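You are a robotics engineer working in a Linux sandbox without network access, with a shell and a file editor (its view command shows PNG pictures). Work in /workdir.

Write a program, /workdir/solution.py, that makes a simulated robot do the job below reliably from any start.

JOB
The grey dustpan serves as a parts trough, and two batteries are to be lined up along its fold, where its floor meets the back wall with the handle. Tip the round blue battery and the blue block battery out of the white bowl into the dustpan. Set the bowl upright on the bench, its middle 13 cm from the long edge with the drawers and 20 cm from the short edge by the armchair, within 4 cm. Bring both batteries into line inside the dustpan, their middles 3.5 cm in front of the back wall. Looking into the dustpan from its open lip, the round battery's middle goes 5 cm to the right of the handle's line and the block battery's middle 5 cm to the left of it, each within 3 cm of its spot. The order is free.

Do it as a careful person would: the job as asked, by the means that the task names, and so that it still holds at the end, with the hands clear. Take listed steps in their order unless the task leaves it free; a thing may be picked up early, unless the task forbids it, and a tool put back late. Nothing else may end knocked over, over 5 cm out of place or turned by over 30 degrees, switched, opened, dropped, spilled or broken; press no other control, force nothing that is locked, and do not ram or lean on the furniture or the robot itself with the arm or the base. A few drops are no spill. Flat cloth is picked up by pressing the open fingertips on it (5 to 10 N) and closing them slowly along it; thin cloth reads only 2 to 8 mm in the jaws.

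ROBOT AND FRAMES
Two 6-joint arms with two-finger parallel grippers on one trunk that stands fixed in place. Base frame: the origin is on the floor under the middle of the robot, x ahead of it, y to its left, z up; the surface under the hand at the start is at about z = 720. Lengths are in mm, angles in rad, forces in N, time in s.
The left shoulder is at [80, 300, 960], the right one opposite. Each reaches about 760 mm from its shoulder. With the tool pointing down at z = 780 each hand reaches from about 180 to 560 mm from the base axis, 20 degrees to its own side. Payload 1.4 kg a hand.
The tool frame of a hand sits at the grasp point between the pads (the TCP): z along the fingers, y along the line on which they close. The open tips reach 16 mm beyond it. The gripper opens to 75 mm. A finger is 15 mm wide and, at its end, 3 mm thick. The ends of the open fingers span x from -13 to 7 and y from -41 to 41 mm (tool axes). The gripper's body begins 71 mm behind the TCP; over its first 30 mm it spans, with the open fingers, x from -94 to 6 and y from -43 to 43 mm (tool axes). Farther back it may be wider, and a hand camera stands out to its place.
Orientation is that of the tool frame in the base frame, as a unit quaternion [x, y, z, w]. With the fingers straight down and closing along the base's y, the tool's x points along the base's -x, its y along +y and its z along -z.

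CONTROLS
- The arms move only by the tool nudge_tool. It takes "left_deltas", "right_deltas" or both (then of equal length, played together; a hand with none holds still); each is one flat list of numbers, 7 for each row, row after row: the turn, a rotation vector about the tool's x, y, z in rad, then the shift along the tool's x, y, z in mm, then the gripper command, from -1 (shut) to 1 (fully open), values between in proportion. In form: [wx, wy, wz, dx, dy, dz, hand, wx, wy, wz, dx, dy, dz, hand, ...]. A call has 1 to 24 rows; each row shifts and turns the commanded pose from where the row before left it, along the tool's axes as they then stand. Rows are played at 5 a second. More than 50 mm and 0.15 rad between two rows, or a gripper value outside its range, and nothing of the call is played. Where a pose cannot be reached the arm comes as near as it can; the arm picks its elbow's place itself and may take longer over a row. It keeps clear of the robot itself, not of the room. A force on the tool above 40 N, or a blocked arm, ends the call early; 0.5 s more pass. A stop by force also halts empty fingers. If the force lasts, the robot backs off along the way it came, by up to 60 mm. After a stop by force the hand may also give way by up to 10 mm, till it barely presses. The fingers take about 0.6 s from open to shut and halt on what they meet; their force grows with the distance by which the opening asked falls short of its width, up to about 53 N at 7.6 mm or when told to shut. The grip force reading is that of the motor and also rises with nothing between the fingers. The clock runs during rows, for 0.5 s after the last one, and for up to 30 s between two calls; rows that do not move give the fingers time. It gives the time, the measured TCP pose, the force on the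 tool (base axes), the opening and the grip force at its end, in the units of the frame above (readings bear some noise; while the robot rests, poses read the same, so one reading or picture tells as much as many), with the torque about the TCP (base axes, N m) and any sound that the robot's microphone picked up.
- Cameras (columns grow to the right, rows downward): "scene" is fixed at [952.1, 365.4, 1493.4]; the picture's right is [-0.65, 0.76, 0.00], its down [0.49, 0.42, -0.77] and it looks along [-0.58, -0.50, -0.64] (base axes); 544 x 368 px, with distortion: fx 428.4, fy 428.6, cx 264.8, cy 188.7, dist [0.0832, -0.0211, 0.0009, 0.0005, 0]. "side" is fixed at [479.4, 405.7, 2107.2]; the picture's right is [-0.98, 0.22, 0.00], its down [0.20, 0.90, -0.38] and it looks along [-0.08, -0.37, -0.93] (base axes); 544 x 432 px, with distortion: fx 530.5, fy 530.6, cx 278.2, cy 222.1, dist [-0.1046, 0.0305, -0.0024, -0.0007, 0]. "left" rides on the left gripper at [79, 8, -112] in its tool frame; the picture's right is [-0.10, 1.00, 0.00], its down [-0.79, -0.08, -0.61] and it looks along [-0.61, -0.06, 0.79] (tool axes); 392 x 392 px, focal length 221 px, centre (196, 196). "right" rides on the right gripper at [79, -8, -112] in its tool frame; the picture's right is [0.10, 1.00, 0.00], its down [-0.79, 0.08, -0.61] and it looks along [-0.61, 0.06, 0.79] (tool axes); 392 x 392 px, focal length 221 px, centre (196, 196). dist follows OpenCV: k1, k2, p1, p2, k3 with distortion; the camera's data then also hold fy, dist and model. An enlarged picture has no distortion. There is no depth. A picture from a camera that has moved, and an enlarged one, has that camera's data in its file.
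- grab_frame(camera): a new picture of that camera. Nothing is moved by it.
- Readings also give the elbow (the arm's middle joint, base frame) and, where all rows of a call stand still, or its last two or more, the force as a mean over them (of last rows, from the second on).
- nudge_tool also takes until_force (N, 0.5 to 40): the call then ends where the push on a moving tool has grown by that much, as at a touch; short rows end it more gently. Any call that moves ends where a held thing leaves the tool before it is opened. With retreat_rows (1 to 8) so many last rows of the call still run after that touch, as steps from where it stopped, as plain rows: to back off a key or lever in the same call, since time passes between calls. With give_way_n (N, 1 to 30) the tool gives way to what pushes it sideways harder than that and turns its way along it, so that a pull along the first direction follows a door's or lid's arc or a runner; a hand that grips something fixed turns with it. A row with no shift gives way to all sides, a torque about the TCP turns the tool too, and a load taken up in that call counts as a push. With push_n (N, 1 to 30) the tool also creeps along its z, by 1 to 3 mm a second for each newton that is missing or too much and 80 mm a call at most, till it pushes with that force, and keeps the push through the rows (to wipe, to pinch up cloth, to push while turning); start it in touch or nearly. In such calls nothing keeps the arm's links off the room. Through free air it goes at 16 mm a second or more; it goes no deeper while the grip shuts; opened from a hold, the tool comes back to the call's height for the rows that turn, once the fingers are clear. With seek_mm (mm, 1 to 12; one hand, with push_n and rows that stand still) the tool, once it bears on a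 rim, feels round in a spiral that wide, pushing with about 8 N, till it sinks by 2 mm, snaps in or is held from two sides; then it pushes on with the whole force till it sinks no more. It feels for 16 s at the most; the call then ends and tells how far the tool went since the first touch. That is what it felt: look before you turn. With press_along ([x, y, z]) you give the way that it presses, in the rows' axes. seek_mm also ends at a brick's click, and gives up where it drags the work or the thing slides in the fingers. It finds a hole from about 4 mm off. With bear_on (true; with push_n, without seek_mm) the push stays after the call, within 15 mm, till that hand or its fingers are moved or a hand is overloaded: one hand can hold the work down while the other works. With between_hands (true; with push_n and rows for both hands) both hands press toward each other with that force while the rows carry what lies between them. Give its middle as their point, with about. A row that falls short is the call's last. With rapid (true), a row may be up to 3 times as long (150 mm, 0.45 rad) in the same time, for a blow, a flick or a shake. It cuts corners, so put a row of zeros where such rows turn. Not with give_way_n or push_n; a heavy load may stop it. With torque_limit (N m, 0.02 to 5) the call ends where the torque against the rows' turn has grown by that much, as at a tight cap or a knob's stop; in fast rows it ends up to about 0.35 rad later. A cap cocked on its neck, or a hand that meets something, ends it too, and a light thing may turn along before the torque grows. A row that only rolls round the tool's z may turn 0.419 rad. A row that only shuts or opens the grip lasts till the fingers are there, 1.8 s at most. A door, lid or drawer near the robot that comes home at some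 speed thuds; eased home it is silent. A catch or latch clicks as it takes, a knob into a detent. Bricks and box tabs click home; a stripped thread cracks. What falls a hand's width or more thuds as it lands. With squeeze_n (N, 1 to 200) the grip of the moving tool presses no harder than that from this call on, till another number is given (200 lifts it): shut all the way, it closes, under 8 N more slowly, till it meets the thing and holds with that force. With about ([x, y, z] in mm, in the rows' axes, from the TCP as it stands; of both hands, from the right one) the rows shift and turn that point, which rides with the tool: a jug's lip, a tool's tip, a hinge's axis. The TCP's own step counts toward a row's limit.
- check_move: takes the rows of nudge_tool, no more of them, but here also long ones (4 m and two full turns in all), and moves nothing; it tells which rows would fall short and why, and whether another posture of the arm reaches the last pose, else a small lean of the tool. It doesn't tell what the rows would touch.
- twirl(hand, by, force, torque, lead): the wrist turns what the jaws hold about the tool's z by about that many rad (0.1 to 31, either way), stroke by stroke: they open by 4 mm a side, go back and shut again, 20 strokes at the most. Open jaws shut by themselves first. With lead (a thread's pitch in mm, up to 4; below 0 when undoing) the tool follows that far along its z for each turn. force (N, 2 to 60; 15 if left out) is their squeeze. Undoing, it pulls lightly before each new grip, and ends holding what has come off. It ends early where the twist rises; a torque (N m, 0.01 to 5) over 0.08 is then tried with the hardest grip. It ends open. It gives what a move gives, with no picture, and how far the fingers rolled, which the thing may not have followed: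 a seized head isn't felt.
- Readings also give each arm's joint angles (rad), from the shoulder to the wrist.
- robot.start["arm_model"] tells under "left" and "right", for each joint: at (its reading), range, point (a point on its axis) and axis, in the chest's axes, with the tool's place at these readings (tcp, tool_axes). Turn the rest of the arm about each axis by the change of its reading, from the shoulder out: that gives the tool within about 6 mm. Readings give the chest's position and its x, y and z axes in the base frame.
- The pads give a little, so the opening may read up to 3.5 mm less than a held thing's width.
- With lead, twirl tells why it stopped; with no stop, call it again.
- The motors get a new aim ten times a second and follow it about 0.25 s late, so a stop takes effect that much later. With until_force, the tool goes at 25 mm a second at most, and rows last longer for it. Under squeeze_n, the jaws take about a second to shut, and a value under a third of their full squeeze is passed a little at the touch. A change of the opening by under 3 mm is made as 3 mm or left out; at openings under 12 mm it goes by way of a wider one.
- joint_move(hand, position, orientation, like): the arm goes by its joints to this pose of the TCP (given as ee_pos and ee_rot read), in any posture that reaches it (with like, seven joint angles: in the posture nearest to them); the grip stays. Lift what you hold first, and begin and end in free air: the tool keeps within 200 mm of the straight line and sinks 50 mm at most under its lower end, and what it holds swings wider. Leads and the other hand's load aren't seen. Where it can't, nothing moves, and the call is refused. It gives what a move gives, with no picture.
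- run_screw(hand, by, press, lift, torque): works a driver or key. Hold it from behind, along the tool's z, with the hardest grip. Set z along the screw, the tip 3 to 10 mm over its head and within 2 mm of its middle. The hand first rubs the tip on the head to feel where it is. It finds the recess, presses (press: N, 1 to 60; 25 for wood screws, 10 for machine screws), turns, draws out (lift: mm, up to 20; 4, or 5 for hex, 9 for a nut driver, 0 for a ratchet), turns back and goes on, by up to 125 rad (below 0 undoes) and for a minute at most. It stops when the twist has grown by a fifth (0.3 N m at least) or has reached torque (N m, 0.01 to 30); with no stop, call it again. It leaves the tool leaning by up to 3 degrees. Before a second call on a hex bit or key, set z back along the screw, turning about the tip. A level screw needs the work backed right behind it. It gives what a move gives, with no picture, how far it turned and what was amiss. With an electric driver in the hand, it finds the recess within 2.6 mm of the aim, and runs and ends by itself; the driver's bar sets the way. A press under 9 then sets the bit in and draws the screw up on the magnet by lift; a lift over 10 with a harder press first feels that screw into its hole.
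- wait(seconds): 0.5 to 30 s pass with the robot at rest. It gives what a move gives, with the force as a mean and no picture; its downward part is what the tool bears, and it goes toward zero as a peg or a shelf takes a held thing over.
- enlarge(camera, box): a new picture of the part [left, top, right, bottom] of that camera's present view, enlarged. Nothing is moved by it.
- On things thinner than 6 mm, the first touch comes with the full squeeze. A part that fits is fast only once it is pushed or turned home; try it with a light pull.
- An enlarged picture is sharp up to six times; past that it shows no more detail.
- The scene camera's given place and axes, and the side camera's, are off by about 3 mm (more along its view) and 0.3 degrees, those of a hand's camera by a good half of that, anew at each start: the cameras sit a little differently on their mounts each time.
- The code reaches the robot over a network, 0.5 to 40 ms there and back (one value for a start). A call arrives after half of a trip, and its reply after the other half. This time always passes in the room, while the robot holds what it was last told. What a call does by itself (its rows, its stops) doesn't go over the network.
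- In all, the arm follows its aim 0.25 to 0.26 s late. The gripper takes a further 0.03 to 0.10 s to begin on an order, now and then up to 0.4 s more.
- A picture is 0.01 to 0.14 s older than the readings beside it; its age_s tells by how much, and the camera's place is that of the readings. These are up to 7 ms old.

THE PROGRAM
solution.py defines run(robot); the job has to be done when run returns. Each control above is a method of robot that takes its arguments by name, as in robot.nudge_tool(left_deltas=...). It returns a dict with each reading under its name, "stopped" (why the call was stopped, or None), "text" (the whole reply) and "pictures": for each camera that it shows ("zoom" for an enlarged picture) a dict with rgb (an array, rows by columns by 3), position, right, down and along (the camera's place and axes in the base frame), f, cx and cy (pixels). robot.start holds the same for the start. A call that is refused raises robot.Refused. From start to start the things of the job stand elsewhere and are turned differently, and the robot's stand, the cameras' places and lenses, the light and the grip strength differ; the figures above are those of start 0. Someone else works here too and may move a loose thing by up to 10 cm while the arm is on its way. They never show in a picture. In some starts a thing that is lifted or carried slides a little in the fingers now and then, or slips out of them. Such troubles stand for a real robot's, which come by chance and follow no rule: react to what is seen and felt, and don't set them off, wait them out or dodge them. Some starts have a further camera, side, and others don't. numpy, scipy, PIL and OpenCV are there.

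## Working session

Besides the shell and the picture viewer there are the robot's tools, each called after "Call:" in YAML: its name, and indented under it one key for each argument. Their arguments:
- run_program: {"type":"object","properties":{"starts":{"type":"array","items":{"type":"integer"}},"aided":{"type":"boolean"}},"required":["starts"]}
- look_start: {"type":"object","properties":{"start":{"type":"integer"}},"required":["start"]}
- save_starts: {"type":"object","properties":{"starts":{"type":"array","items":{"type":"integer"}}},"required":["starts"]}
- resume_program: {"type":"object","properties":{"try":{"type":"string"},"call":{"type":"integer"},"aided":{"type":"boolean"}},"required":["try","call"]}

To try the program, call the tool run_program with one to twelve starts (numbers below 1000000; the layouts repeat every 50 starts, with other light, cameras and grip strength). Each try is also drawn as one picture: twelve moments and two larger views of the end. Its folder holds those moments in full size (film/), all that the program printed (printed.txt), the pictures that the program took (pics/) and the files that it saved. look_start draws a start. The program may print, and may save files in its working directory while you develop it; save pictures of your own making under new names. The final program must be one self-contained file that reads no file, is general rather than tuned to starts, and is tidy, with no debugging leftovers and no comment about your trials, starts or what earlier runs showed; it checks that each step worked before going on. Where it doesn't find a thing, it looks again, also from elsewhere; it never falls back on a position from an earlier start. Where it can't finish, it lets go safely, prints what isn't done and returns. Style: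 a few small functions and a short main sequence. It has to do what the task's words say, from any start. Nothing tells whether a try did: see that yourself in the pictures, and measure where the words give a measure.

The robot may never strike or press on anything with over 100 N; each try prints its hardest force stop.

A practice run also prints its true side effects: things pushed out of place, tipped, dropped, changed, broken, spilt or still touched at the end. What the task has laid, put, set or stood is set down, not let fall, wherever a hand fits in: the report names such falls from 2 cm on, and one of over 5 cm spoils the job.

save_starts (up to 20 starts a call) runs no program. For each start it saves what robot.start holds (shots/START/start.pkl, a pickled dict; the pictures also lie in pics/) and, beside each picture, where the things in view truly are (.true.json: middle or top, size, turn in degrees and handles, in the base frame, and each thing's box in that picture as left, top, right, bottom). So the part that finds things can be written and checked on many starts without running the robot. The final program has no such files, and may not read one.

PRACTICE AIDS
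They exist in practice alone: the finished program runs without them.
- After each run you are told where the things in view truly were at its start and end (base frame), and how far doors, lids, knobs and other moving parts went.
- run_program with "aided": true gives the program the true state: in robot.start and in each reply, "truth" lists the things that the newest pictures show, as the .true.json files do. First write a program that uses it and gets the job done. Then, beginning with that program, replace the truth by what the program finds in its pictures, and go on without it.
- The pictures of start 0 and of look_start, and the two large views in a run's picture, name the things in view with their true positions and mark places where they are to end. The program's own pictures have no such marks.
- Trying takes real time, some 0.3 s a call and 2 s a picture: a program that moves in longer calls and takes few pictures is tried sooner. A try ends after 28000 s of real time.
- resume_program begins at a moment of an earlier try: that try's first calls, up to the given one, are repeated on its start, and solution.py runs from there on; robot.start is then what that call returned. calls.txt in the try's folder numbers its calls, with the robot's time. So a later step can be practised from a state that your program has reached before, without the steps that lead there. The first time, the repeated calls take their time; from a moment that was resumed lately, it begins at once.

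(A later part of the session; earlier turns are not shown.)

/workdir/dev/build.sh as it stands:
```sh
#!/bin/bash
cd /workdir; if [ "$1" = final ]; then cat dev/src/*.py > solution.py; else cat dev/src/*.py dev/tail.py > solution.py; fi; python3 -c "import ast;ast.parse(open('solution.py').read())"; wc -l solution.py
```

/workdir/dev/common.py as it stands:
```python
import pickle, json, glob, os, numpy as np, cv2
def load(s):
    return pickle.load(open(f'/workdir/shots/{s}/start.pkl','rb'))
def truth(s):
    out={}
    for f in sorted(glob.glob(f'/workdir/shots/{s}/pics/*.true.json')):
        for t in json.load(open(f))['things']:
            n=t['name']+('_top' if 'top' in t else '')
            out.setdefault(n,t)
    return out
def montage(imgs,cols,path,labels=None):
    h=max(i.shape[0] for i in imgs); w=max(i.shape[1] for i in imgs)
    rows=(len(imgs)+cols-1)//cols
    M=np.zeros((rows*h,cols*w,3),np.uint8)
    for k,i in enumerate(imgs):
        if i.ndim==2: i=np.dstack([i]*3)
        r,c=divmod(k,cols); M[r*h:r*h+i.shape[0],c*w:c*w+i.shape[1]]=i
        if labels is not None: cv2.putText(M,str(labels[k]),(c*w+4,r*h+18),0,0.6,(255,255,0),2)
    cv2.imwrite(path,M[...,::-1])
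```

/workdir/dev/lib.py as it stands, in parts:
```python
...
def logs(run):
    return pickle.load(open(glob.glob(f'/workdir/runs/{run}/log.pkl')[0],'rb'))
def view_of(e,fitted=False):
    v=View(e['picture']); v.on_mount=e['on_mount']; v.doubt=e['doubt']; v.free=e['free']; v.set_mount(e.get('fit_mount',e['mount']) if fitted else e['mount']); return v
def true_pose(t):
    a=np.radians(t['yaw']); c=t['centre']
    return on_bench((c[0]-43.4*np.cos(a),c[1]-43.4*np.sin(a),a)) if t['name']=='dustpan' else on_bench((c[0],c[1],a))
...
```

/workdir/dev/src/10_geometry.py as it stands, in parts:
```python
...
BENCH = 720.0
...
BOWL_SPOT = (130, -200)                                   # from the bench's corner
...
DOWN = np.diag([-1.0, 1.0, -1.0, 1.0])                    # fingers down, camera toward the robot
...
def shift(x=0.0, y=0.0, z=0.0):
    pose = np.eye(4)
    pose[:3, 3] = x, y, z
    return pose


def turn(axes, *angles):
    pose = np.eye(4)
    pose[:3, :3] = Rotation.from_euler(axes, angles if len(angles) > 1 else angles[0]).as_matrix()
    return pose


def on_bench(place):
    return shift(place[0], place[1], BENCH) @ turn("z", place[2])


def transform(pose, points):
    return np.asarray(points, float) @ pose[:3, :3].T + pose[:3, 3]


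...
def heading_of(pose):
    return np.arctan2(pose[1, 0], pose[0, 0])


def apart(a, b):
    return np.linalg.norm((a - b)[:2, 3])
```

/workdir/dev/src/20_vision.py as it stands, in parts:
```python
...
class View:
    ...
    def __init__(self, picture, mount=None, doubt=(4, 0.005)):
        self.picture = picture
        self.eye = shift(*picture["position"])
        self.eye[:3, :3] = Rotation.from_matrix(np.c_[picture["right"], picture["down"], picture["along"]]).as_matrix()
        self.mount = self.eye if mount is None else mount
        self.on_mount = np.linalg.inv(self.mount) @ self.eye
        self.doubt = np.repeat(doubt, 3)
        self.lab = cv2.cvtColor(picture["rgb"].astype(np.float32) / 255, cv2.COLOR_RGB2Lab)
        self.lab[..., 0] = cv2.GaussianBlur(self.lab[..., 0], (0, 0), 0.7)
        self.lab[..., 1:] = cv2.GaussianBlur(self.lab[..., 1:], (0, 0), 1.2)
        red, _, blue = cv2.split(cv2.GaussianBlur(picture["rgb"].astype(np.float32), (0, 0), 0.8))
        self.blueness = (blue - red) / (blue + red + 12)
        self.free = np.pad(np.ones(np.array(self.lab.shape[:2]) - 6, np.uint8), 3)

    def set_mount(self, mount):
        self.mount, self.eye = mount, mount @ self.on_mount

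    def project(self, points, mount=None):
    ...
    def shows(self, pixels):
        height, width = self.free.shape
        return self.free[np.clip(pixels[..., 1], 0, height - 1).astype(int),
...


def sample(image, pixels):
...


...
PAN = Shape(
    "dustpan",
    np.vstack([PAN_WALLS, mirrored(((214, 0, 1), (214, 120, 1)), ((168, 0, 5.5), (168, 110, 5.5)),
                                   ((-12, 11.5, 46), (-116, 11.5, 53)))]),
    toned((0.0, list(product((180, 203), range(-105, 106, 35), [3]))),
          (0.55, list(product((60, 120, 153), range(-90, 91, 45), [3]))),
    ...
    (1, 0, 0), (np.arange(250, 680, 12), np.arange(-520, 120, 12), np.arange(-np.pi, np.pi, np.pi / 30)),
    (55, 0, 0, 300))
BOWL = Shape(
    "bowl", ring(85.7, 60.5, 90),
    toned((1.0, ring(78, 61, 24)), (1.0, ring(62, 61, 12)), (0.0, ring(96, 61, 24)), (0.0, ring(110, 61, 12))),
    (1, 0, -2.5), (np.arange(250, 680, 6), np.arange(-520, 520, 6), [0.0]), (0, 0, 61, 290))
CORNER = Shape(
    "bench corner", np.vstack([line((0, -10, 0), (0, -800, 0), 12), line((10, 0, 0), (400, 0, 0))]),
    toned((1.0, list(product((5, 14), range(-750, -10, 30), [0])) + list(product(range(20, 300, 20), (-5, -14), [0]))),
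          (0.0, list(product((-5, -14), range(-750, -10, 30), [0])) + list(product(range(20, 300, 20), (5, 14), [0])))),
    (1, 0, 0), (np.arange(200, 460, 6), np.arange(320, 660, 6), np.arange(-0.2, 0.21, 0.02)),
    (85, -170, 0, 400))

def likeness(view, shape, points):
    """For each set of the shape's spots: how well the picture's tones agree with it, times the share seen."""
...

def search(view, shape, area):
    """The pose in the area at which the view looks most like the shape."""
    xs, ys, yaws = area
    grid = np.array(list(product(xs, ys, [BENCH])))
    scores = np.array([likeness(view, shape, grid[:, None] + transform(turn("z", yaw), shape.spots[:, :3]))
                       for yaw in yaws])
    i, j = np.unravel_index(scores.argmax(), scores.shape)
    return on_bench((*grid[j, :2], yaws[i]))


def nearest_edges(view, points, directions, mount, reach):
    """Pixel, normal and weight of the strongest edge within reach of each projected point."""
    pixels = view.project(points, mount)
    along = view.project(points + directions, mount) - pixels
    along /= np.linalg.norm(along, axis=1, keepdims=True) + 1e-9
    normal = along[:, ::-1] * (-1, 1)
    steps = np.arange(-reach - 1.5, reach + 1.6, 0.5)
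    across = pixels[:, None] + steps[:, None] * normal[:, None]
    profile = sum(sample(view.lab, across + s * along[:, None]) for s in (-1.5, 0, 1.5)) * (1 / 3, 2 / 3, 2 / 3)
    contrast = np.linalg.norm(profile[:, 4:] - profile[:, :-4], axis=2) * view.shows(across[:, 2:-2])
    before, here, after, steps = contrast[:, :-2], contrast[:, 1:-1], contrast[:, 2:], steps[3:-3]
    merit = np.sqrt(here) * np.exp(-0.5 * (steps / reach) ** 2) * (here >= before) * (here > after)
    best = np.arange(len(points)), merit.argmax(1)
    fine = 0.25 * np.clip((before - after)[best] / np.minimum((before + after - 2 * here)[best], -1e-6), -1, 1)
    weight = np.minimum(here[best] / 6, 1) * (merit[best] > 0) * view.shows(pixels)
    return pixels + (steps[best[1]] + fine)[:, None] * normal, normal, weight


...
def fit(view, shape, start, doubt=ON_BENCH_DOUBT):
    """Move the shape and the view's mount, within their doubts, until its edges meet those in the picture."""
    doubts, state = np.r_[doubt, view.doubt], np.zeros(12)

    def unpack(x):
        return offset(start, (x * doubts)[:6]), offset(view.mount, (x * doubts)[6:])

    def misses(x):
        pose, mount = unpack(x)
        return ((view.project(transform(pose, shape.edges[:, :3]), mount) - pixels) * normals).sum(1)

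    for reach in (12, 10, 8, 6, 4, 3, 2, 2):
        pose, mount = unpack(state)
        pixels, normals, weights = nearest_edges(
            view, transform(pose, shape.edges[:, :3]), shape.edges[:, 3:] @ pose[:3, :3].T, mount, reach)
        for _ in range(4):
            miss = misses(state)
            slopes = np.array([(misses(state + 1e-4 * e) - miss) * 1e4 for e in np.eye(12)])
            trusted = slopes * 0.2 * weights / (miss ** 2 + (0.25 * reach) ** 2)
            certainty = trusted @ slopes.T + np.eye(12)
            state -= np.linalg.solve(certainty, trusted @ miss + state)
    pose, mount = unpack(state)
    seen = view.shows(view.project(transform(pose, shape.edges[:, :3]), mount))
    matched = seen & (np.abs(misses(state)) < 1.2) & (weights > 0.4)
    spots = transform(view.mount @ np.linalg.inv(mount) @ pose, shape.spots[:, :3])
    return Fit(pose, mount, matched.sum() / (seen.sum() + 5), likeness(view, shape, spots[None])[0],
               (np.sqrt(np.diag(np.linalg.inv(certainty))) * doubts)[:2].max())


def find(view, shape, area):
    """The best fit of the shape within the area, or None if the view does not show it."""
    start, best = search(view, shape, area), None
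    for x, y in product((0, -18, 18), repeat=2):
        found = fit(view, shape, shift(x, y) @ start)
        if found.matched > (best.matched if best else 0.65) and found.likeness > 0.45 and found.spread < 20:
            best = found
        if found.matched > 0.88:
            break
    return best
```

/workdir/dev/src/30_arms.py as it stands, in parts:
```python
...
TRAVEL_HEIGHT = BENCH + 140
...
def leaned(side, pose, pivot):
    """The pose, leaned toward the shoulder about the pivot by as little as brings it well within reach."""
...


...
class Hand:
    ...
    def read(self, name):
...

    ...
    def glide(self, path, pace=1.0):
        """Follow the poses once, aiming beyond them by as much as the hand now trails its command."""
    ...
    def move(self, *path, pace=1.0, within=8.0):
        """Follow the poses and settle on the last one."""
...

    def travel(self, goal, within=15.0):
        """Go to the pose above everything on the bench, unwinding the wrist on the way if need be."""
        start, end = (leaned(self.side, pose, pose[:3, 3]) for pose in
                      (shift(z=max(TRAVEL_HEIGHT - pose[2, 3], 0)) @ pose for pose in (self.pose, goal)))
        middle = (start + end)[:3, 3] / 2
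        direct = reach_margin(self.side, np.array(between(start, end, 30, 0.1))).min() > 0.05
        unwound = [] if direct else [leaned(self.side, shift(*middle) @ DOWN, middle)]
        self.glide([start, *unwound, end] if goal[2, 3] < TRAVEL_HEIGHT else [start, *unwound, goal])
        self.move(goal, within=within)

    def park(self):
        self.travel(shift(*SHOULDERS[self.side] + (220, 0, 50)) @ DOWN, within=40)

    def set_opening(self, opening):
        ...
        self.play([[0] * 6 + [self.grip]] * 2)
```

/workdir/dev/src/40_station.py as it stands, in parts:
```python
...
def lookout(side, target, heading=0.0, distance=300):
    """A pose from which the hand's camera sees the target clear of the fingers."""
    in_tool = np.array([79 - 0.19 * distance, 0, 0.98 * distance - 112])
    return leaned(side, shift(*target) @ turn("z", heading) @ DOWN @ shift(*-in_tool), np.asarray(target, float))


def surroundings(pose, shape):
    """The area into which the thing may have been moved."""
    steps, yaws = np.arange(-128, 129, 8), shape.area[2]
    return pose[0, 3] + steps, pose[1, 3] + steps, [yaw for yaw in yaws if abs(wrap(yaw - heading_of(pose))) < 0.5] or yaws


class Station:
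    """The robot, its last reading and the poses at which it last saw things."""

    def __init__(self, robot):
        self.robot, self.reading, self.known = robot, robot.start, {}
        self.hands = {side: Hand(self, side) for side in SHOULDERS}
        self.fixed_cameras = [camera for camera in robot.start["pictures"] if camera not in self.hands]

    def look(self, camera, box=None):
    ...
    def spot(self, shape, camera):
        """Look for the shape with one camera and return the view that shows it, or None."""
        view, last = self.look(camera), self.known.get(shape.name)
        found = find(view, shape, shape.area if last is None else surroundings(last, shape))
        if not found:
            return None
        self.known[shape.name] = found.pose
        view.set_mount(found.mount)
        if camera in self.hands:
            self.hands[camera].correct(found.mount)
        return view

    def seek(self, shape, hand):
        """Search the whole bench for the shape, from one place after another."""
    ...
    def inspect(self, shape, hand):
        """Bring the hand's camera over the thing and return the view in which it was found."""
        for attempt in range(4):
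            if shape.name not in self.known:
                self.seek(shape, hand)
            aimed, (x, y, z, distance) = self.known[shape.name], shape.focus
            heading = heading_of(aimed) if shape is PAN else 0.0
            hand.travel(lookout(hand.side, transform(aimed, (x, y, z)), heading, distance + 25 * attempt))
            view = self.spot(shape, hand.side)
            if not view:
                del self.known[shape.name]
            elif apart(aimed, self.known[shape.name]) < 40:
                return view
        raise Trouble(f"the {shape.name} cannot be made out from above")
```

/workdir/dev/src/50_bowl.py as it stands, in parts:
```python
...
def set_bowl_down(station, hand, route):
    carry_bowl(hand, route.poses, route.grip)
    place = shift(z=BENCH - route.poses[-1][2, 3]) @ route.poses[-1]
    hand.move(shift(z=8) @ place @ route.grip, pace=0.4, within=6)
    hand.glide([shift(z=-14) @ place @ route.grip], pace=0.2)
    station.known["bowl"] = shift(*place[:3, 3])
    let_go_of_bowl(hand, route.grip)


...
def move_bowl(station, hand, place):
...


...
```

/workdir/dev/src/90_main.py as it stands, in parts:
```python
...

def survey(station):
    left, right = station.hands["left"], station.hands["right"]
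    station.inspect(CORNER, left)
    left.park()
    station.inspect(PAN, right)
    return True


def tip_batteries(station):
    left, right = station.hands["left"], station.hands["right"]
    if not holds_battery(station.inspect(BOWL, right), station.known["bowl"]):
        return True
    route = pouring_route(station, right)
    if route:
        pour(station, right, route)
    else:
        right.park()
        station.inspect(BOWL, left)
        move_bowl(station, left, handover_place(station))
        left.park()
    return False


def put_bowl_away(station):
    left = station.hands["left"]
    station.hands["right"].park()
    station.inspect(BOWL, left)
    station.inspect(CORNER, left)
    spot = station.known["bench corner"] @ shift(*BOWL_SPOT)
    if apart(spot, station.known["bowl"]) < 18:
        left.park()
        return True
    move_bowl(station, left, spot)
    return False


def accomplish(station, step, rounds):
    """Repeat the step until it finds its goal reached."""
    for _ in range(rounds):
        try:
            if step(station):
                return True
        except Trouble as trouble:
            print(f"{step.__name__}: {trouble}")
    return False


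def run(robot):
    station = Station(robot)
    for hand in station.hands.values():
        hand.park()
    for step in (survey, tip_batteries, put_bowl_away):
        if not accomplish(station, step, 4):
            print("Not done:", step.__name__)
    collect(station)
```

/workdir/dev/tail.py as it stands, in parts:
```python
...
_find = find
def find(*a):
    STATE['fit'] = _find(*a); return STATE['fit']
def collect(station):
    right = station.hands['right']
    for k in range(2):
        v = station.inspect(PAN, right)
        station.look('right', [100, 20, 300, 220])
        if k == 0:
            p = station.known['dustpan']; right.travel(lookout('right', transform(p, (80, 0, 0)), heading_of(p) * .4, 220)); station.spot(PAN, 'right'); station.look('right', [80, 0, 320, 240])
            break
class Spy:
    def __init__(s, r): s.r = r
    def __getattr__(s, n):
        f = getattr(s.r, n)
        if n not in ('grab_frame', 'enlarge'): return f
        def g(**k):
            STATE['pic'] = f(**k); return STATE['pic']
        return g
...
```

View /workdir/dev/a.png

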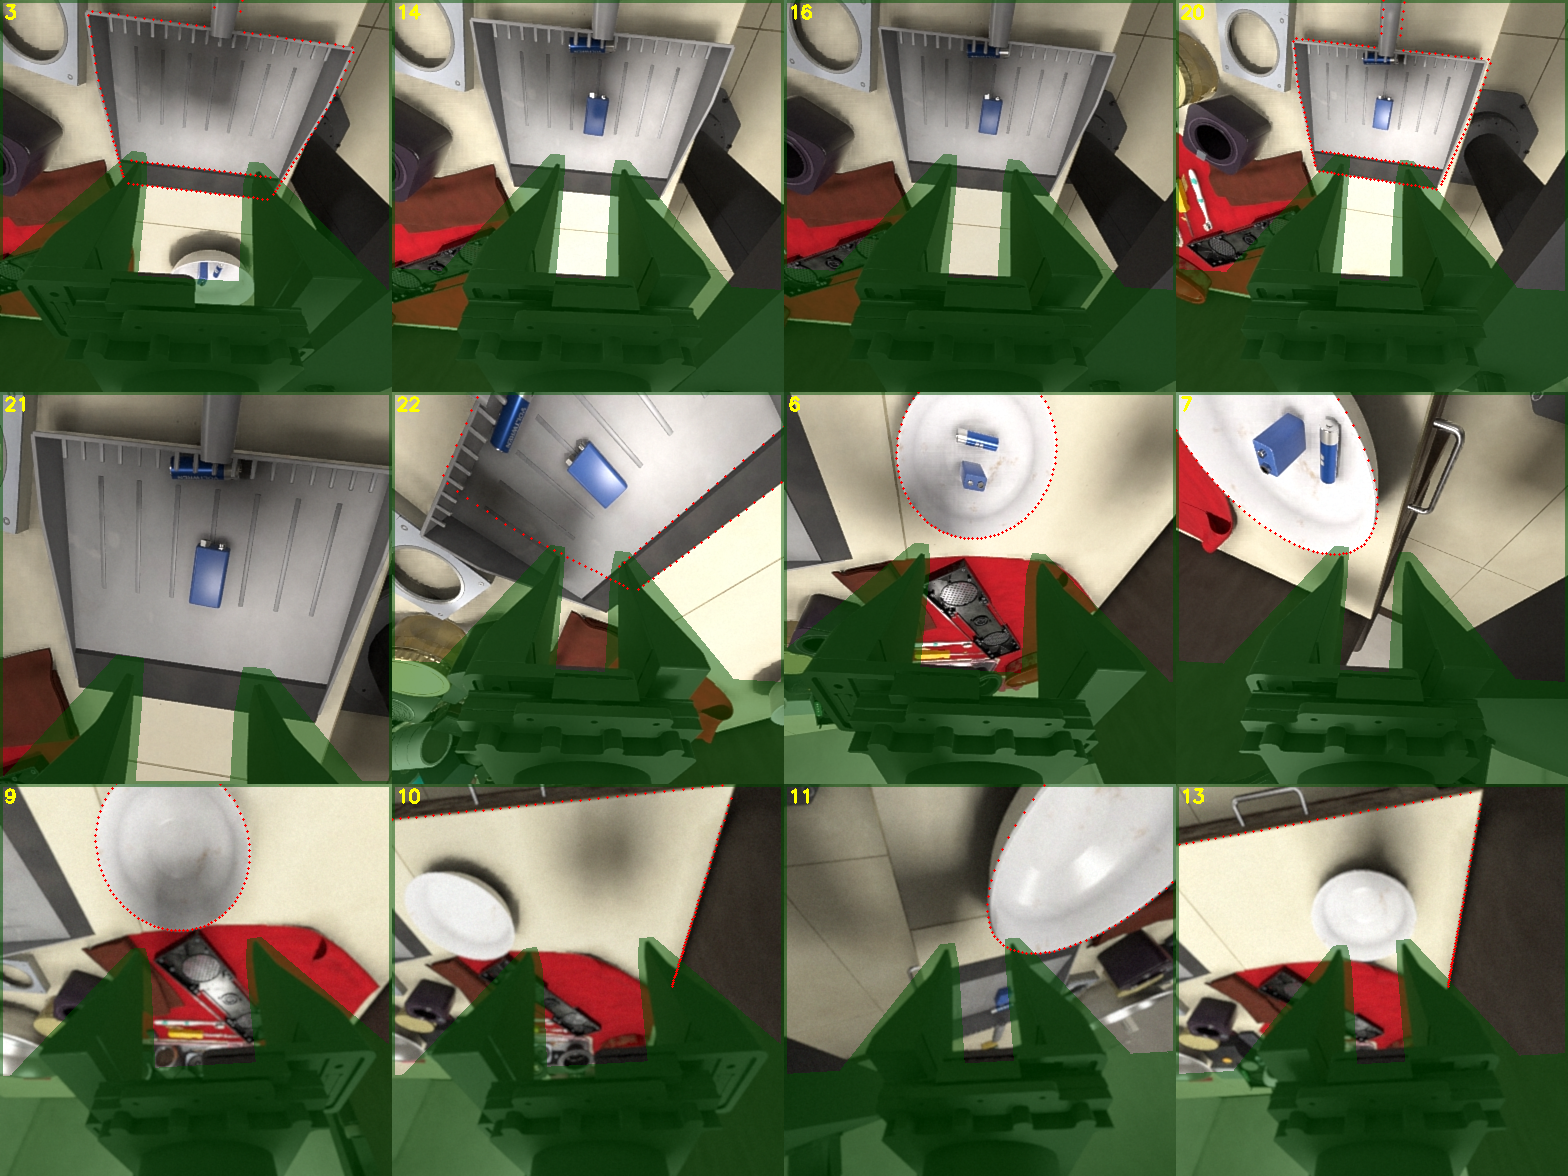

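```bash
cd /workdir/dev; python3 - <<'E'
s=open('src/20_vision.py').read()
s=s.replace('''        red, _, blue =''','''        dx, dy = (cv2.Sobel(self.lab, cv2.CV_32F, *order, scale=1 / 8) for order in ((1, 0), (0, 1)))
        grain = np.dstack([(dy * dy - dx * dx).sum(2), (-2 * dx * dy).sum(2)]) / ((dx * dx + dy * dy).sum(2) + 4)[..., None]
        self.grain = cv2.GaussianBlur(grain, (0, 0), 2.5)   # the direction of edges, as a doubled angle
        red, _, blue =''')
a=s.index("def search("); b=s.index("def nearest_edges")
s=s[:a]+'''def alignment(view, points, directions):
    """For each set of the shape's edge points: how well the picture's edges run along them."""
    pixels = view.project(points)
    along = view.project(points + directions) - pixels
    angle, grain, seen = 2 * np.arctan2(along[..., 1], along[..., 0]), sample(view.grain, pixels), view.shows(pixels)
    agreement = (grain[..., 0] * np.cos(angle) + grain[..., 1] * np.sin(angle)) * seen
    return agreement.mean(1) / np.sqrt(seen.mean(1) + 0.05)


def search(view, shape, area):
    """The pose in the area at which the view looks most like the shape."""
    xs, ys, yaws = area
    grid, edges, scores = np.array(list(product(xs, ys, [BENCH]))), shape.edges[::3], []
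    for turned in (turn("z", yaw) for yaw in yaws):
        scores.append(likeness(view, shape, grid[:, None] + transform(turned, shape.spots[:, :3])) + 2 * alignment(
            view, grid[:, None] + transform(turned, edges[:, :3]), transform(turned, edges[:, 3:])))
    i, j = np.unravel_index(np.argmax(scores), np.shape(scores))
    return on_bench((*grid[j, :2], yaws[i]))


'''+s[b:]
s=s.replace("found.likeness > 0.45","found.likeness > 0.25")
open('src/20_vision.py','w').write(s)
E
cat > t9.py <<'E'
from lib import *
import time
t0=time.time()
L=logs('008_start1')
for i in (3,14,16,18,20,22,6,7,9,11,12,4):
    e=L[i]; v=view_of(e); sh=PAN if i in(3,14,16,18,20,22) else BOWL; T=true_pose(e['truth'][sh.name])
    ar=surroundings(shift(3,5)@T,sh); p=search(v,sh,ar); f=find(v,sh,ar)
    print(i,(p-T)[:2,3].round(),f and (f.pose-T)[:2,3].round(),f and np.round(f[2:],2))
print(time.time()-t0)
E
python3 t9.py; python3 t7.py | awk '/None/ || 1' | cut -c1-100 | egrep "None|^(0|5|19|20|23|26|34|35|39) |^[0-9.]+$"
```

```text
3 [-13.  -3.] [-6. -2.] [0.87 0.56 5.28]
14 [-13.   5.] [-6. -2.] [0.83 0.38 5.26]
16 [-13.   5.] [-8. -3.] [0.86 0.39 5.17]
18 [-13.   5.] [-8.  3.] [0.9  0.42 4.9 ]
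20 [-13.   5.] [-5. -3.] [0.76 0.45 5.25]
22 [-5. -3.] [-4. -0.] [0.92 0.5  5.59]
6 [ -5. -11.] [ 0. -8.] [0.93 0.63 5.21]
7 [-13. -11.] [ 2. -8.] [0.88 0.6  5.87]
9 [ -5. -35.] [-11. -18.] [0.9  0.49 5.68]
11 [ 51. -43.] None None
12 [-13. -11.] [-2. -9.] [0.84 0.62 5.53]
4 [-117.  -67.] None None
6.1456708908081055
0 [1. 3.] 1.5 mount [ 0. -0.  4.] [2.5 1.7 0.4] [0.84 0.7  4.61]
5 [2. 5.] 0.3 mount [-0. -0. -1.] [ 2.7  0.4 -0.2] [0.92 0.58 5.74]
19 [0. 3.] 3.4 mount [-0. -0.  1.] [ 0.7 -3.3  0.2] [0.88 0.71 4.68]
20 [-1. -1.] -1.0 mount [ 0.  0. -2.] [-0.2  0.4  0.2] [0.92 0.58 5.65]
23 [-3.  6.] 2.5 mount [ 0.  0. -2.] [1.4 0.8 0.4] [0.89 0.63 5.61]
26 [ -2. -12.] -3.8 mount [-0. -0. -1.] [ 1.  -3.1 -1.2] [0.87 0.6  5.73]
34 [2. 2.] 1.7 mount [ 0. -0.  1.] [ 0.4  3.2 -0.3] [0.92 0.7  4.16]
35 [ 0. -3.] -0.3 mount [-0. -0. -1.] [ 1.4 -1.4 -0.8] [0.87 0.59 5.74]
39 [-0. -3.] -2.8 mount [ 0.  0. -4.] [ 2.7 -1.1 -0.3] [0.88 0.71 4.59]
11.736219882965088
```

```bash
cd /workdir/dev; python3 - <<'E'
s=open('src/20_vision.py').read()
a=s.index("def find(")
s=s[:a]+'''def guesses(view, shape, last):
    """Poses to fit from: where the shape last was, then around the best match there or anywhere."""
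    xs, ys, yaws = shape.area
    if last is not None:
        yield last
        xs, ys = last[:2, 3:] + np.arange(-128, 129, 8)
        yaws = heading_of(last) + np.arange(-0.5, 0.55, 0.1) if len(yaws) > 1 else yaws
    start = search(view, shape, (xs, ys, yaws))
    for x, y in product((0, -18, 18), repeat=2):
        yield shift(x, y) @ start


def find(view, shape, last=None):
    """The best fit of the shape, or None if the view does not show it."""
    best = None
    for guess in guesses(view, shape, last):
        found = fit(view, shape, guess)
        if found.matched > (best.matched if best else 0.7) and found.likeness > 0.25 and found.spread < 20:
            best = found
            if best.matched > 0.85:
                break
    return best
'''
s=s.replace("(55, 0, 0, 300))","(68, 0, 0, 310))").replace("(0, 0, 61, 290))","(0, 0, 61, 310))").replace("(85, -170, 0, 400))","(95, -190, 0, 420))")
s=s.replace("np.abs(misses(state)) < 1.2","np.abs(misses(state)) < 1.5")
open('src/20_vision.py','w').write(s)
s=open('src/40_station.py').read()
a=s.index("def surroundings"); b=s.index("class Station")
s=s[:a]+s[b:]
s=s.replace('''        view, last = self.look(camera), self.known.get(shape.name)
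        found = find(view, shape, shape.area if last is None else surroundings(last, shape))
''','''        view = self.look(camera)
        found = find(view, shape, self.known.get(shape.name))
''')
s=s.replace('''        view.set_mount(found.mount)
''','''        view.set_mount(found.mount)
        view.doubt = view.doubt / 10
''')
s=s.replace("[79 - 0.19 * distance, 0, 0.98 * distance - 112]","[79 - 0.24 * distance, 0, 0.97 * distance - 112]")
s=s.replace('''        for attempt in range(4):
''','''        if hand.grip < 1:
            hand.set_opening(75)
        for attempt in range(4):
''')
open('src/40_station.py','w').write(s)
s=open('src/30_arms.py').read()
s=s.replace("(220, 0, 50)","(240, 0, 10)")
s=s.replace('''        self.glide([start, *unwound, end] if goal[2, 3] < TRAVEL_HEIGHT else [start, *unwound, goal])
        self.move(goal, within=within)
''','''        self.move(start, *unwound, end if goal[2, 3] < TRAVEL_HEIGHT else goal, within=20)
        if goal[2, 3] < TRAVEL_HEIGHT:
            self.move(goal, within=within)
''').replace("def travel(self, goal, within=15.0)","def travel(self, goal, within=8.0)").replace("@ DOWN, within=40)","@ DOWN)")
open('src/30_arms.py','w').write(s)
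s=open('src/50_bowl.py').read()
s=s.replace("shift(z=-14) @ place","shift(z=-5) @ place")
open('src/50_bowl.py','w').write(s)
s=open('src/90_main.py').read()
a=s.index("def survey"); b=s.index("def tip_batteries")
s=s[:a]+'''def survey(station):
    left, right = station.hands["left"], station.hands["right"]
    station.seek(CORNER, left)
    left.park()
    station.seek(BOWL, right)
    station.inspect(PAN, right)
    return True


'''+s[b:]
a=s.index("def put_bowl_away"); b=s.index("def accomplish")
s=s[:a]+'''def put_bowl_away(station):
    """The bowl's way to its spot is measured within one picture, so that the camera's own error drops out."""
    left = station.hands["left"]
    seen = find(station.inspect(CORNER, left), BOWL, station.known.get("bowl"))
    spot = station.known["bench corner"] @ shift(*BOWL_SPOT)
    if seen and apart(spot, seen.pose) < 18:
        return True
    station.inspect(BOWL, left)
    if seen and apart(seen.pose, station.known["bowl"]) < 30:
        spot = shift(*(station.known["bowl"] - seen.pose)[:3, 3]) @ spot
    move_bowl(station, left, spot)
    return False


'''+s[b:]
s=s.replace('''            print("Not done:", step.__name__)
''','''            print("Not done:", step.__name__)
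        if step is tip_batteries: station.hands["right"].park()
    station.hands["left"].park()
''')
open('src/90_main.py','w').write(s)
s=open('tail.py').read()
a=s.index("def collect"); b=s.index("class Spy")
s=s[:a]+'''def collect(station):
    right = station.hands['right']
    v = station.inspect(PAN, right); p = station.known['dustpan']
    def zoom(v, at, half):
        u = v.project(transform(p, at)); x, y = np.clip(u, half, 392 - half).astype(int).tolist(); station.look('right', [x - half, y - half, x + half, y + half])
    zoom(v, (70, 0, 5), 75)
    right.travel(lookout('right', transform(p, (50, 0, 0)), heading_of(p), 310) @ np.eye(4))
    t = transform(p, (50, 0, 0))
    pose = p @ shift(50) @ turn('y', 0.45) @ DOWN @ shift(-(79 - 0.24 * 240), 0, -(0.97 * 240 - 112))
    right.travel(leaned('right', pose, t)); v = station.spot(PAN, 'right') or station.look('right'); zoom(v, (60, 0, 5), 90)
'''+s[b:]
open('tail.py','w').write(s)
E
./build.sh
```

```text
785 solution.py
```

Call:
run_program:
  starts: [2,3,4,5,6,8,9,32]
  aided: true

```text
start 2: the program ran to its end; ended at 162 s after 112 calls; force stops 0; side effects: none; picture: runs/009_start2/film.png
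truly, at the start (base frame, mm): bowl middle [423.0, 91.0, 751.0], turned 7.0 degrees; dustpan middle [460.0, -258.0, 752.0], turned 90.0 degrees; aa battery middle [421.0, 111.0, 732.0], turned 7.0 degrees; dustpan top [460.0, -220.0, 725.0], turned 90.0 degrees; block battery middle [425.0, 76.0, 749.0], turned 7.0 degrees
truly, at the end (base frame, mm): bowl middle [457.0, 283.0, 751.0], turned 32.0 degrees; dustpan middle [460.0, -258.0, 752.0], turned 90.0 degrees; aa battery middle [491.0, -221.0, 731.0], turned -104.0 degrees; dustpan top [460.0, -220.0, 725.0], turned 90.0 degrees; block battery middle [456.0, -216.0, 737.0], turned 90.0 degrees; speaker panel middle [642.0, -340.0, 732.0], turned -102.0 degrees; speaker cabinet middle [715.0, -158.0, 760.0], turned -122.0 degrees; middle bench drawer middle [498.0, -295.0, 586.0], slid to 0.0 (shut 0.0, open 330.0); towel middle [703.0, -41.0, 730.0], its own corners [[802.0, 46.0, 724.0], [818.0, -102.0, 723.0], [607.0, -127.0, 723.0], [583.0, -28.0, 724.0]], 43% lying open; jar lid middle [786.0, -248.0, 786.0], turned -90.0 degrees; jar middle [786.0, -248.0, 754.0], turned -90.0 degrees; left bench drawer middle [498.0, 168.0, 586.0], slid to 0.0 (shut 0.0, open 330.0)
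truly, parts that move: middle bench drawer slides from 0 (shut) to 330 (open) mm: 0 at the start, 0 to 0 on the way, 0 at the end; left bench drawer slides from 0 (shut) to 330 (open) mm: 0 at the start, 0 to 0 on the way, 0 at the end

start 3: the program ran to its end; ended at 131 s after 87 calls; force stops 0; side effects: none; picture: runs/009_start3/film.png
truly, at the start (base frame, mm): bowl middle [426.0, 110.0, 751.0], turned 166.0 degrees; dustpan middle [460.0, -258.0, 752.0], turned 90.0 degrees; aa battery middle [421.0, 91.0, 732.0], turned 166.0 degrees; dustpan top [460.0, -220.0, 725.0], turned 90.0 degrees; block battery middle [430.0, 124.0, 749.0], turned 166.0 degrees
truly, at the end (base frame, mm): bowl middle [466.0, 291.0, 751.0], turned 158.0 degrees; dustpan middle [460.0, -258.0, 752.0], turned 90.0 degrees; aa battery middle [476.0, -167.0, 731.0], turned -12.0 degrees; dustpan top [460.0, -220.0, 725.0], turned 90.0 degrees; block battery middle [460.0, -234.0, 732.0], turned -8.0 degrees; speaker panel middle [642.0, -340.0, 732.0], turned -102.0 degrees; speaker cabinet middle [715.0, -158.0, 760.0], turned -122.0 degrees; middle bench drawer middle [498.0, -295.0, 586.0], slid to 0.0 (shut 0.0, open 330.0); towel middle [703.0, -41.0, 730.0], its own corners [[802.0, 46.0, 724.0], [818.0, -102.0, 723.0], [607.0, -127.0, 723.0], [583.0, -28.0, 724.0]], 43% lying open; jar lid middle [786.0, -248.0, 786.0], turned -90.0 degrees; jar middle [786.0, -248.0, 754.0], turned -90.0 degrees; left bench drawer middle [498.0, 168.0, 586.0], slid to 0.0 (shut 0.0, open 330.0); vent cover middle [902.0, -252.0, 725.0], turned -93.0 degrees
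truly, parts that move: middle bench drawer slides from 0 (shut) to 330 (open) mm: 0 at the start, 0 to 0 on the way, 0 at the end; left bench drawer slides from 0 (shut) to 330 (open) mm: 0 at the start, 0 to 0 on the way, 0 at the end

start 4: the program ran to its end; ended at 133 s after 87 calls; force stops 0; side effects: none; picture: runs/009_start4/film.png
truly, at the start (base frame, mm): bowl middle [449.0, 80.0, 751.0], turned 23.0 degrees; dustpan middle [460.0, -258.0, 752.0], turned 90.0 degrees; aa battery middle [441.0, 98.0, 732.0], turned 23.0 degrees; dustpan top [460.0, -220.0, 725.0], turned 90.0 degrees; block battery middle [455.0, 66.0, 749.0], turned 23.0 degrees
truly, at the end (base frame, mm): bowl middle [458.0, 282.0, 751.0], turned 45.0 degrees; dustpan middle [460.0, -258.0, 752.0], turned 90.0 degrees; aa battery middle [480.0, -238.0, 731.0], turned 42.0 degrees; dustpan top [460.0, -220.0, 725.0], turned 90.0 degrees; block battery middle [430.0, -272.0, 732.0], turned 45.0 degrees; speaker panel middle [642.0, -340.0, 732.0], turned -102.0 degrees; speaker cabinet middle [715.0, -158.0, 760.0], turned -122.0 degrees; middle bench drawer middle [498.0, -295.0, 586.0], slid to 0.0 (shut 0.0, open 330.0); towel middle [703.0, -41.0, 730.0], its own corners [[802.0, 46.0, 724.0], [818.0, -102.0, 723.0], [607.0, -127.0, 723.0], [583.0, -28.0, 724.0]], 43% lying open; jar lid middle [786.0, -248.0, 786.0], turned -90.0 degrees; jar middle [786.0, -248.0, 754.0], turned -90.0 degrees; left bench drawer middle [498.0, 168.0, 586.0], slid to 0.0 (shut 0.0, open 330.0)
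truly, parts that move: middle bench drawer slides from 0 (shut) to 330 (open) mm: 0 at the start, 0 to 0 on the way, 0 at the end; left bench drawer slides from 0 (shut) to 330 (open) mm: 0 at the start, 0 to 0 on the way, 0 at the end

start 5: the program ran to its end; ended at 136 s after 91 calls; force stops 0; side effects: none; picture: runs/009_start5/film.png
truly, at the start (base frame, mm): bowl middle [458.0, 116.0, 751.0], turned -29.0 degrees; dustpan middle [510.0, -258.0, 752.0], turned 90.0 degrees; aa battery middle [468.0, 133.0, 732.0], turned -29.0 degrees; dustpan top [510.0, -220.0, 725.0], turned 90.0 degrees; block battery middle [451.0, 103.0, 749.0], turned -29.0 degrees; speaker panel middle [692.0, -340.0, 732.0], turned -102.0 degrees; middle bench drawer middle [548.0, -295.0, 586.0], slid to 0.0 (shut 0.0, open 330.0); left bench drawer middle [548.0, 168.0, 586.0], slid to 0.0 (shut 0.0, open 330.0); speaker cabinet middle [765.0, -158.0, 760.0], turned -122.0 degrees; nail brush middle [440.0, -720.0, 737.0], turned -105.0 degrees
truly, at the end (base frame, mm): bowl middle [509.0, 275.0, 751.0], turned -24.0 degrees; dustpan middle [510.0, -258.0, 752.0], turned 90.0 degrees; aa battery middle [510.0, -219.0, 731.0], turned 165.0 degrees; dustpan top [510.0, -220.0, 725.0], turned 90.0 degrees; block battery middle [490.0, -246.0, 732.0], turned 89.0 degrees; middle bench drawer middle [548.0, -295.0, 586.0], slid to 0.0 (shut 0.0, open 330.0); speaker panel middle [692.0, -340.0, 732.0], turned -102.0 degrees; speaker cabinet middle [765.0, -158.0, 760.0], turned -122.0 degrees; towel middle [753.0, -41.0, 730.0], its own corners [[852.0, 46.0, 724.0], [869.0, -102.0, 723.0], [657.0, -127.0, 723.0], [633.0, -28.0, 724.0]],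 43% lying open; jar lid middle [836.0, -248.0, 786.0], turned -90.0 degrees; jar middle [836.0, -248.0, 754.0], turned -90.0 degrees; left bench drawer middle [548.0, 168.0, 586.0], slid to 0.0 (shut 0.0, open 330.0)
truly, parts that move: middle bench drawer slides from 0 (shut) to 330 (open) mm: 0 at the start, 0 to 0 on the way, 0 at the end; left bench drawer slides from 0 (shut) to 330 (open) mm: 0 at the start, 0 to 0 on the way, 0 at the end

start 6: the program ran to its end; ended at 132 s after 86 calls; force stops 0; side effects: none; picture: runs/009_start6/film.png
truly, at the start (base frame, mm): bowl middle [457.0, 113.0, 751.0], turned -174.0 degrees; dustpan middle [460.0, -258.0, 752.0], turned 90.0 degrees; aa battery middle [459.0, 93.0, 732.0], turned -174.0 degrees; dustpan top [460.0, -220.0, 725.0], turned 90.0 degrees; block battery middle [456.0, 128.0, 749.0], turned -174.0 degrees
truly, at the end (base frame, mm): bowl middle [453.0, 282.0, 751.0], turned -167.0 degrees; dustpan middle [460.0, -259.0, 752.0], turned 90.0 degrees; aa battery middle [463.0, -226.0, 731.0], turned -179.0 degrees; dustpan top [460.0, -221.0, 725.0], turned 90.0 degrees; block battery middle [477.0, -273.0, 737.0], turned -90.0 degrees; middle bench drawer middle [498.0, -295.0, 586.0], slid to 0.0 (shut 0.0, open 330.0); speaker panel middle [642.0, -340.0, 732.0], turned -102.0 degrees; speaker cabinet middle [715.0, -158.0, 760.0], turned -122.0 degrees; towel middle [703.0, -41.0, 730.0], its own corners [[802.0, 46.0, 724.0], [819.0, -102.0, 723.0], [607.0, -127.0, 723.0], [583.0, -28.0, 724.0]], 43% lying open; jar lid middle [786.0, -248.0, 786.0], turned -90.0 degrees; jar middle [786.0, -248.0, 754.0], turned -90.0 degrees; left bench drawer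 middle [498.0, 168.0, 586.0], slid to 0.0 (shut 0.0, open 330.0)
truly, parts that move: middle bench drawer slides from 0 (shut) to 330 (open) mm: 0 at the start, 0 to 0 on the way, 0 at the end; left bench drawer slides from 0 (shut) to 330 (open) mm: 0 at the start, 0 to 0 on the way, 0 at the end

start 8: the program ran to its end; ended at 124 s after 82 calls; force stops 0; side effects: none; picture: runs/009_start8/film.png
truly, at the start (base frame, mm): bowl middle [414.0, 183.0, 751.0], turned 168.0 degrees; dustpan middle [410.0, -208.0, 752.0], turned 90.0 degrees; aa battery middle [410.0, 163.0, 732.0], turned 168.0 degrees; dustpan top [410.0, -170.0, 725.0], turned 90.0 degrees; block battery middle [417.0, 198.0, 749.0], turned 168.0 degrees; speaker panel middle [592.0, -290.0, 732.0], turned -102.0 degrees; middle bench drawer middle [448.0, -245.0, 586.0], slid to 0.0 (shut 0.0, open 330.0); speaker cabinet middle [665.0, -108.0, 760.0], turned -122.0 degrees; jar lid middle [736.0, -198.0, 786.0], turned -90.0 degrees; jar middle [736.0, -198.0, 754.0], turned -90.0 degrees; nail brush middle [340.0, -670.0, 737.0], turned -105.0 degrees; sponge middle [450.0, -680.0, 736.0]; towel middle [653.0, 9.0, 730.0], its own corners [[752.0, 96.0, 724.0], [769.0, -52.0, 723.0], [557.0, -77.0, 723.0], [533.0, 22.0, 724.0]], 43% lying open; basin middle [813.0, -392.0, 771.0], turned -90.0 degrees
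truly, at the end (base frame, mm): bowl middle [403.0, 337.0, 751.0], turned -164.0 degrees; dustpan middle [410.0, -208.0, 752.0], turned 90.0 degrees; aa battery middle [384.0, -139.0, 731.0], turned 25.0 degrees; dustpan top [410.0, -170.0, 725.0], turned 90.0 degrees; block battery middle [416.0, -183.0, 737.0], turned -90.0 degrees; speaker panel middle [592.0, -290.0, 732.0], turned -102.0 degrees; speaker cabinet middle [665.0, -108.0, 760.0], turned -122.0 degrees; middle bench drawer middle [448.0, -245.0, 586.0], slid to 0.0 (shut 0.0, open 330.0); towel middle [653.0, 9.0, 730.0], its own corners [[752.0, 96.0, 724.0], [769.0, -52.0, 723.0], [557.0, -77.0, 723.0], [533.0, 22.0, 724.0]], 43% lying open; jar lid middle [736.0, -198.0, 786.0], turned -90.0 degrees; jar middle [736.0, -198.0, 754.0], turned -90.0 degrees; left bench drawer middle [448.0, 218.0, 586.0], slid to 0.0 (shut 0.0, open 330.0)
truly, parts that move: middle bench drawer slides from 0 (shut) to 330 (open) mm: 0 at the start, 0 to 0 on the way, 0 at the end; left bench drawer slides from 0 (shut) to 330 (open) mm: 0 at the start, 0 to 0 on the way, 0 at the end

start 9: the program ran to its end; ended at 137 s after 90 calls; force stops 0; side effects: none; picture: runs/009_start9/film.png
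truly, at the start (base frame, mm): bowl middle [502.0, 66.0, 751.0], turned -168.0 degrees; dustpan middle [475.0, -282.0, 752.0], turned -95.0 degrees; aa battery middle [506.0, 46.0, 732.0], turned -168.0 degrees; dustpan top [472.0, -320.0, 725.0], turned -95.0 degrees; block battery middle [499.0, 81.0, 749.0], turned -168.0 degrees
truly, at the end (base frame, mm): bowl middle [499.0, 230.0, 751.0], turned -164.0 degrees; dustpan middle [475.0, -282.0, 752.0], turned -95.0 degrees; aa battery middle [475.0, -403.0, 732.0], turned -177.0 degrees; dustpan top [472.0, -320.0, 725.0], turned -95.0 degrees; block battery middle [471.0, -309.0, 732.0], turned 162.0 degrees; speaker panel middle [692.0, -390.0, 732.0], turned -102.0 degrees; middle bench drawer middle [548.0, -345.0, 586.0], slid to 0.0 (shut 0.0, open 330.0); speaker cabinet middle [765.0, -208.0, 760.0], turned -122.0 degrees; jar lid middle [836.0, -298.0, 786.0], turned -90.0 degrees; jar middle [836.0, -298.0, 754.0], turned -90.0 degrees; towel middle [753.0, -91.0, 730.0], its own corners [[852.0, -4.0, 724.0], [868.0, -152.0, 723.0], [657.0, -177.0, 723.0], [633.0, -78.0, 724.0]], 43% lying open; nail brush middle [440.0, -770.0, 737.0], turned -105.0 degrees; sponge middle [550.0, -780.0, 736.0]
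truly, parts that move: middle bench drawer slides from 0 (shut) to 330 (open) mm: 0 at the start, 0 to 0 on the way, 0 at the end; left bench drawer slides from 0 (shut) to 330 (open) mm: 0 at the start, 0 to 0 on the way, 0 at the end; right bench drawer slides from 0 (shut) to 330 (open) mm: 0 at the start, 0 to 0 on the way, 0 at the end

start 32: the program ran to its end; ended at 128 s after 87 calls; force stops 0; side effects: none; picture: runs/009_start32/film.png
truly, at the start (base frame, mm): bowl middle [425.0, 194.0, 751.0], turned -84.0 degrees; dustpan middle [429.0, -133.0, 752.0], turned -91.0 degrees; aa battery middle [445.0, 196.0, 732.0], turned -84.0 degrees; dustpan top [428.0, -171.0, 725.0], turned -91.0 degrees; block battery middle [410.0, 192.0, 749.0], turned -84.0 degrees; speaker panel middle [642.0, -290.0, 732.0], turned -102.0 degrees; middle bench drawer middle [498.0, -245.0, 586.0], slid to 0.0 (shut 0.0, open 330.0); speaker cabinet middle [715.0, -108.0, 760.0], turned -122.0 degrees; nail brush middle [390.0, -670.0, 737.0], turned -105.0 degrees; jar lid middle [786.0, -198.0, 786.0], turned -90.0 degrees; sponge middle [500.0, -680.0, 736.0]; jar middle [786.0, -198.0, 754.0], turned -90.0 degrees
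truly, at the end (base frame, mm): bowl middle [451.0, 335.0, 751.0], turned -57.0 degrees; dustpan middle [429.0, -133.0, 752.0], turned -91.0 degrees; aa battery middle [455.0, -162.0, 731.0], turned 77.0 degrees; dustpan top [428.0, -171.0, 725.0], turned -91.0 degrees; block battery middle [424.0, -176.0, 733.0], turned 18.0 degrees; speaker panel middle [642.0, -290.0, 732.0], turned -102.0 degrees; middle bench drawer middle [498.0, -245.0, 586.0], slid to 0.0 (shut 0.0, open 330.0); speaker cabinet middle [715.0, -108.0, 760.0], turned -122.0 degrees; jar lid middle [786.0, -198.0, 786.0], turned -90.0 degrees; towel middle [703.0, 9.0, 730.0], its own corners [[802.0, 96.0, 724.0], [819.0, -52.0, 723.0], [607.0, -77.0, 723.0], [583.0, 22.0, 724.0]], 43% lying open; jar middle [786.0, -198.0, 754.0], turned -90.0 degrees; left bench drawer middle [498.0, 218.0, 586.0], slid to 0.0 (shut 0.0, open 330.0)
truly, parts that move: middle bench drawer slides from 0 (shut) to 330 (open) mm: 0 at the start, 0 to 0 on the way, 0 at the end; left bench drawer slides from 0 (shut) to 330 (open) mm: 0 at the start, 0 to 0 on the way, 0 at the end; right bench drawer slides from 0 (shut) to 330 (open) mm: 0 at the start, 0 to 0 on the way, 0 at the end
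```

```bash
cd /workdir; grep -c "NOT FOUND" runs/009_*/log.txt; grep -h '!!' runs/009_*/log.txt; grep -A1 '^#' runs/009_start2/log.txt | grep -v '^--' | cut -c1-150 | head -40; cd dev; cat > v2.py <<'E'
from lib import *
ims=[];lab=[]
for r in sorted(glob.glob('/workdir/runs/%s*'%sys.argv[1])):
    L=logs(r.split('/')[-1])
    for i,e in enumerate(L):
        if e['box']: ims.append(e['picture']['rgb']); lab.append(r.split('start')[-1]+'#%d'%i)
montage(ims[:16],4,'a.png',lab)
E
python3 v2.py 009
```

```text
runs/009_start2/log.txt:0
runs/009_start3/log.txt:0
runs/009_start32/log.txt:0
runs/009_start4/log.txt:0
runs/009_start5/log.txt:1
runs/009_start6/log.txt:0
runs/009_start8/log.txt:0
runs/009_start9/log.txt:0
#0 look left  t=-1 bow(423,91,751|7,0) dus(460,-258,752|90,0) aa (421,111,732|7,0) blo(425,76,749|7,0)
   spot bench corner [324. 497.] -2.7 err  [ 0.93  0.8  13.22] drift [0. 0. 0.] twist [-0.   0.2  0.2]
#1 look scene  t=-1 bow(423,91,751|7,0) dus(460,-258,752|90,0) aa (421,111,732|7,0) blo(425,76,749|7,0)
   spot bowl [431.  94.] -0.1 err [8. 3.] [0.88 0.9  6.06]
#2 look scene  t=-1 bow(423,91,751|7,0) dus(460,-258,752|90,0) aa (421,111,732|7,0) blo(425,76,749|7,0)
   spot dustpan [ 462. -296.] 90.0 err [2. 5.] [0.91 0.81 5.99]
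#3 look right  t=-1 bow(423,91,751|7,0) dus(460,-258,752|90,0) aa (421,111,732|7,0) blo(425,76,749|7,0)
   spot dustpan [ 454. -300.] 87.2 err [-6.  1.] [0.9  0.57 5.25] drift [0. 0. 6.] twist [ 0.2  0.8 -0.5]
#4 look right  t=-1 bow(423,91,751|7,0) dus(460,-258,752|90,0) aa (421,111,732|7,0) blo(425,76,749|7,0)
   spot bowl [427.  88.] -0.1 err [ 4. -3.] [0.94 0.69 4.51] drift [0. 0. 3.] twist [ 2.3 -1.  -1.4]
#5 look right  t=-1 bow(423,91,751|7,0) dus(460,-258,752|90,0) aa (421,111,732|7,0) blo(425,76,749|7,0)
   spot bowl [424.  91.] -0.1 err [ 1. -0.] [0.87 0.62 5.73] drift [0. 0. 2.] twist [ 1.1  1.9 -1.8]
#6 look right  t=-1 bow(452,43,751|16,0) dus(460,-258,752|90,0) aa (491,-221,731|-104,71) blo(456,-216,737|90,90)
   spot bowl [455.  41.] 0.0 err [ 3. -2.] [0.93 0.74 4.76] drift [ 0. -0.  3.] twist [ 1.5 -0.2 -2.4]
#7 look left  t=-1 bow(452,43,751|16,0) dus(460,-258,752|90,0) aa (491,-221,731|-104,71) blo(456,-216,737|90,90)
   spot bench corner [323. 498.] -2.7 err  [ 0.93  0.81 13.34] drift [0. 0. 0.] twist [0.  0.2 0.2]
#8 look left  t=-1 bow(452,43,751|16,0) dus(460,-258,752|90,0) aa (491,-221,731|-104,71) blo(456,-216,737|90,90)
   spot bowl [449.  37.] 0.0 err [-3. -6.] [0.91 0.64 4.71] drift [0. 0. 2.] twist [ 1.4  0.6 -0.3]
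#9 look left  t=-1 bow(452,43,751|16,0) dus(460,-258,752|90,0) aa (491,-221,731|-104,71) blo(456,-216,737|90,90)
   spot bowl [452.  36.] 0.0 err [-0. -7.] [0.89 0.65 5.86] drift [0. 0. 3.] twist [ 0.8 -0.7 -0.5]
#10 look left  t=-1 bow(463,276,751|40,0) dus(460,-258,752|90,0) aa (491,-221,731|-104,71) blo(456,-216,737|90,90)
   spot bench corner [324. 493.] -2.0 err  [ 0.94  0.8  13.15] drift [0. 0. 3.] twist [ 0.9 -0.1 -0.4]
#11 look left  t=-1 bow(463,276,751|40,0) dus(460,-258,752|90,0) aa (491,-221,731|-104,71) blo(456,-216,737|90,90)
   spot bowl [461. 272.] 0.0 err [-2. -4.] [0.92 0.59 4.86] drift [0. 0. 4.] twist [ 1.5 -0.3 -0.6]
#12 look left  t=-1 bow(463,276,751|40,0) dus(460,-258,752|90,0) aa (491,-221,731|-104,71) blo(456,-216,737|90,90)
   spot bowl [465. 270.] -0.0 err [ 2. -6.] [0.88 0.66 5.8 ] drift [0. 0. 5.] twist [ 0.9 -1.1 -0.7]
#13 look left  t=-1 bow(457,283,751|32,0) dus(460,-258,752|90,0) aa (491,-221,731|-104,71) blo(456,-216,737|90,90)
   spot bench corner [324. 492.] -1.7 err  [ 0.94  0.79 13.24] drift [0. 0. 5.] twist [ 1.2 -0.3 -0.7]
#14 look right  t=-1 bow(457,283,751|32,0) dus(460,-258,752|90,0) aa (491,-221,731|-104,71) blo(456,-216,737|90,90)
   spot dustpan [ 459. -304.] 88.7 err [-1. -3.] [0.86 0.56 5.16] drift [-0.  0.  5.] twist [ 1.1  1.3 -2.1]
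#15 look right [117, 23, 267, 173] t=-1 bow(457,283,751|32,0) dus(460,-258,752|90,0) aa (491,-221,731|-104,71) blo(456,-216,737|90,90)
      r t=158.6 [ 461. -249.  909.] err [ 1.  2. -0.] [ 0. -0.  1.] lag [0. 0. 1.] F [1. 1. 0.] w 74.9 m 0.33
#16 look right  t=-1 bow(457,283,751|32,0) dus(460,-258,752|90,0) aa (491,-221,731|-104,71) blo(456,-216,737|90,90)
   spot dustpan [ 455. -304.] 89.0 err [-5. -3.] [0.95 0.4  6.  ] drift [0. 0. 9.] twist [ 0.5  0.7 -2.4]
#17 look right [105, 19, 285, 199] t=-1 bow(457,283,751|32,0) dus(460,-258,752|90,0) aa (491,-221,731|-104,71) blo(456,-216,737|90,90)
cpu 7.292489211
```

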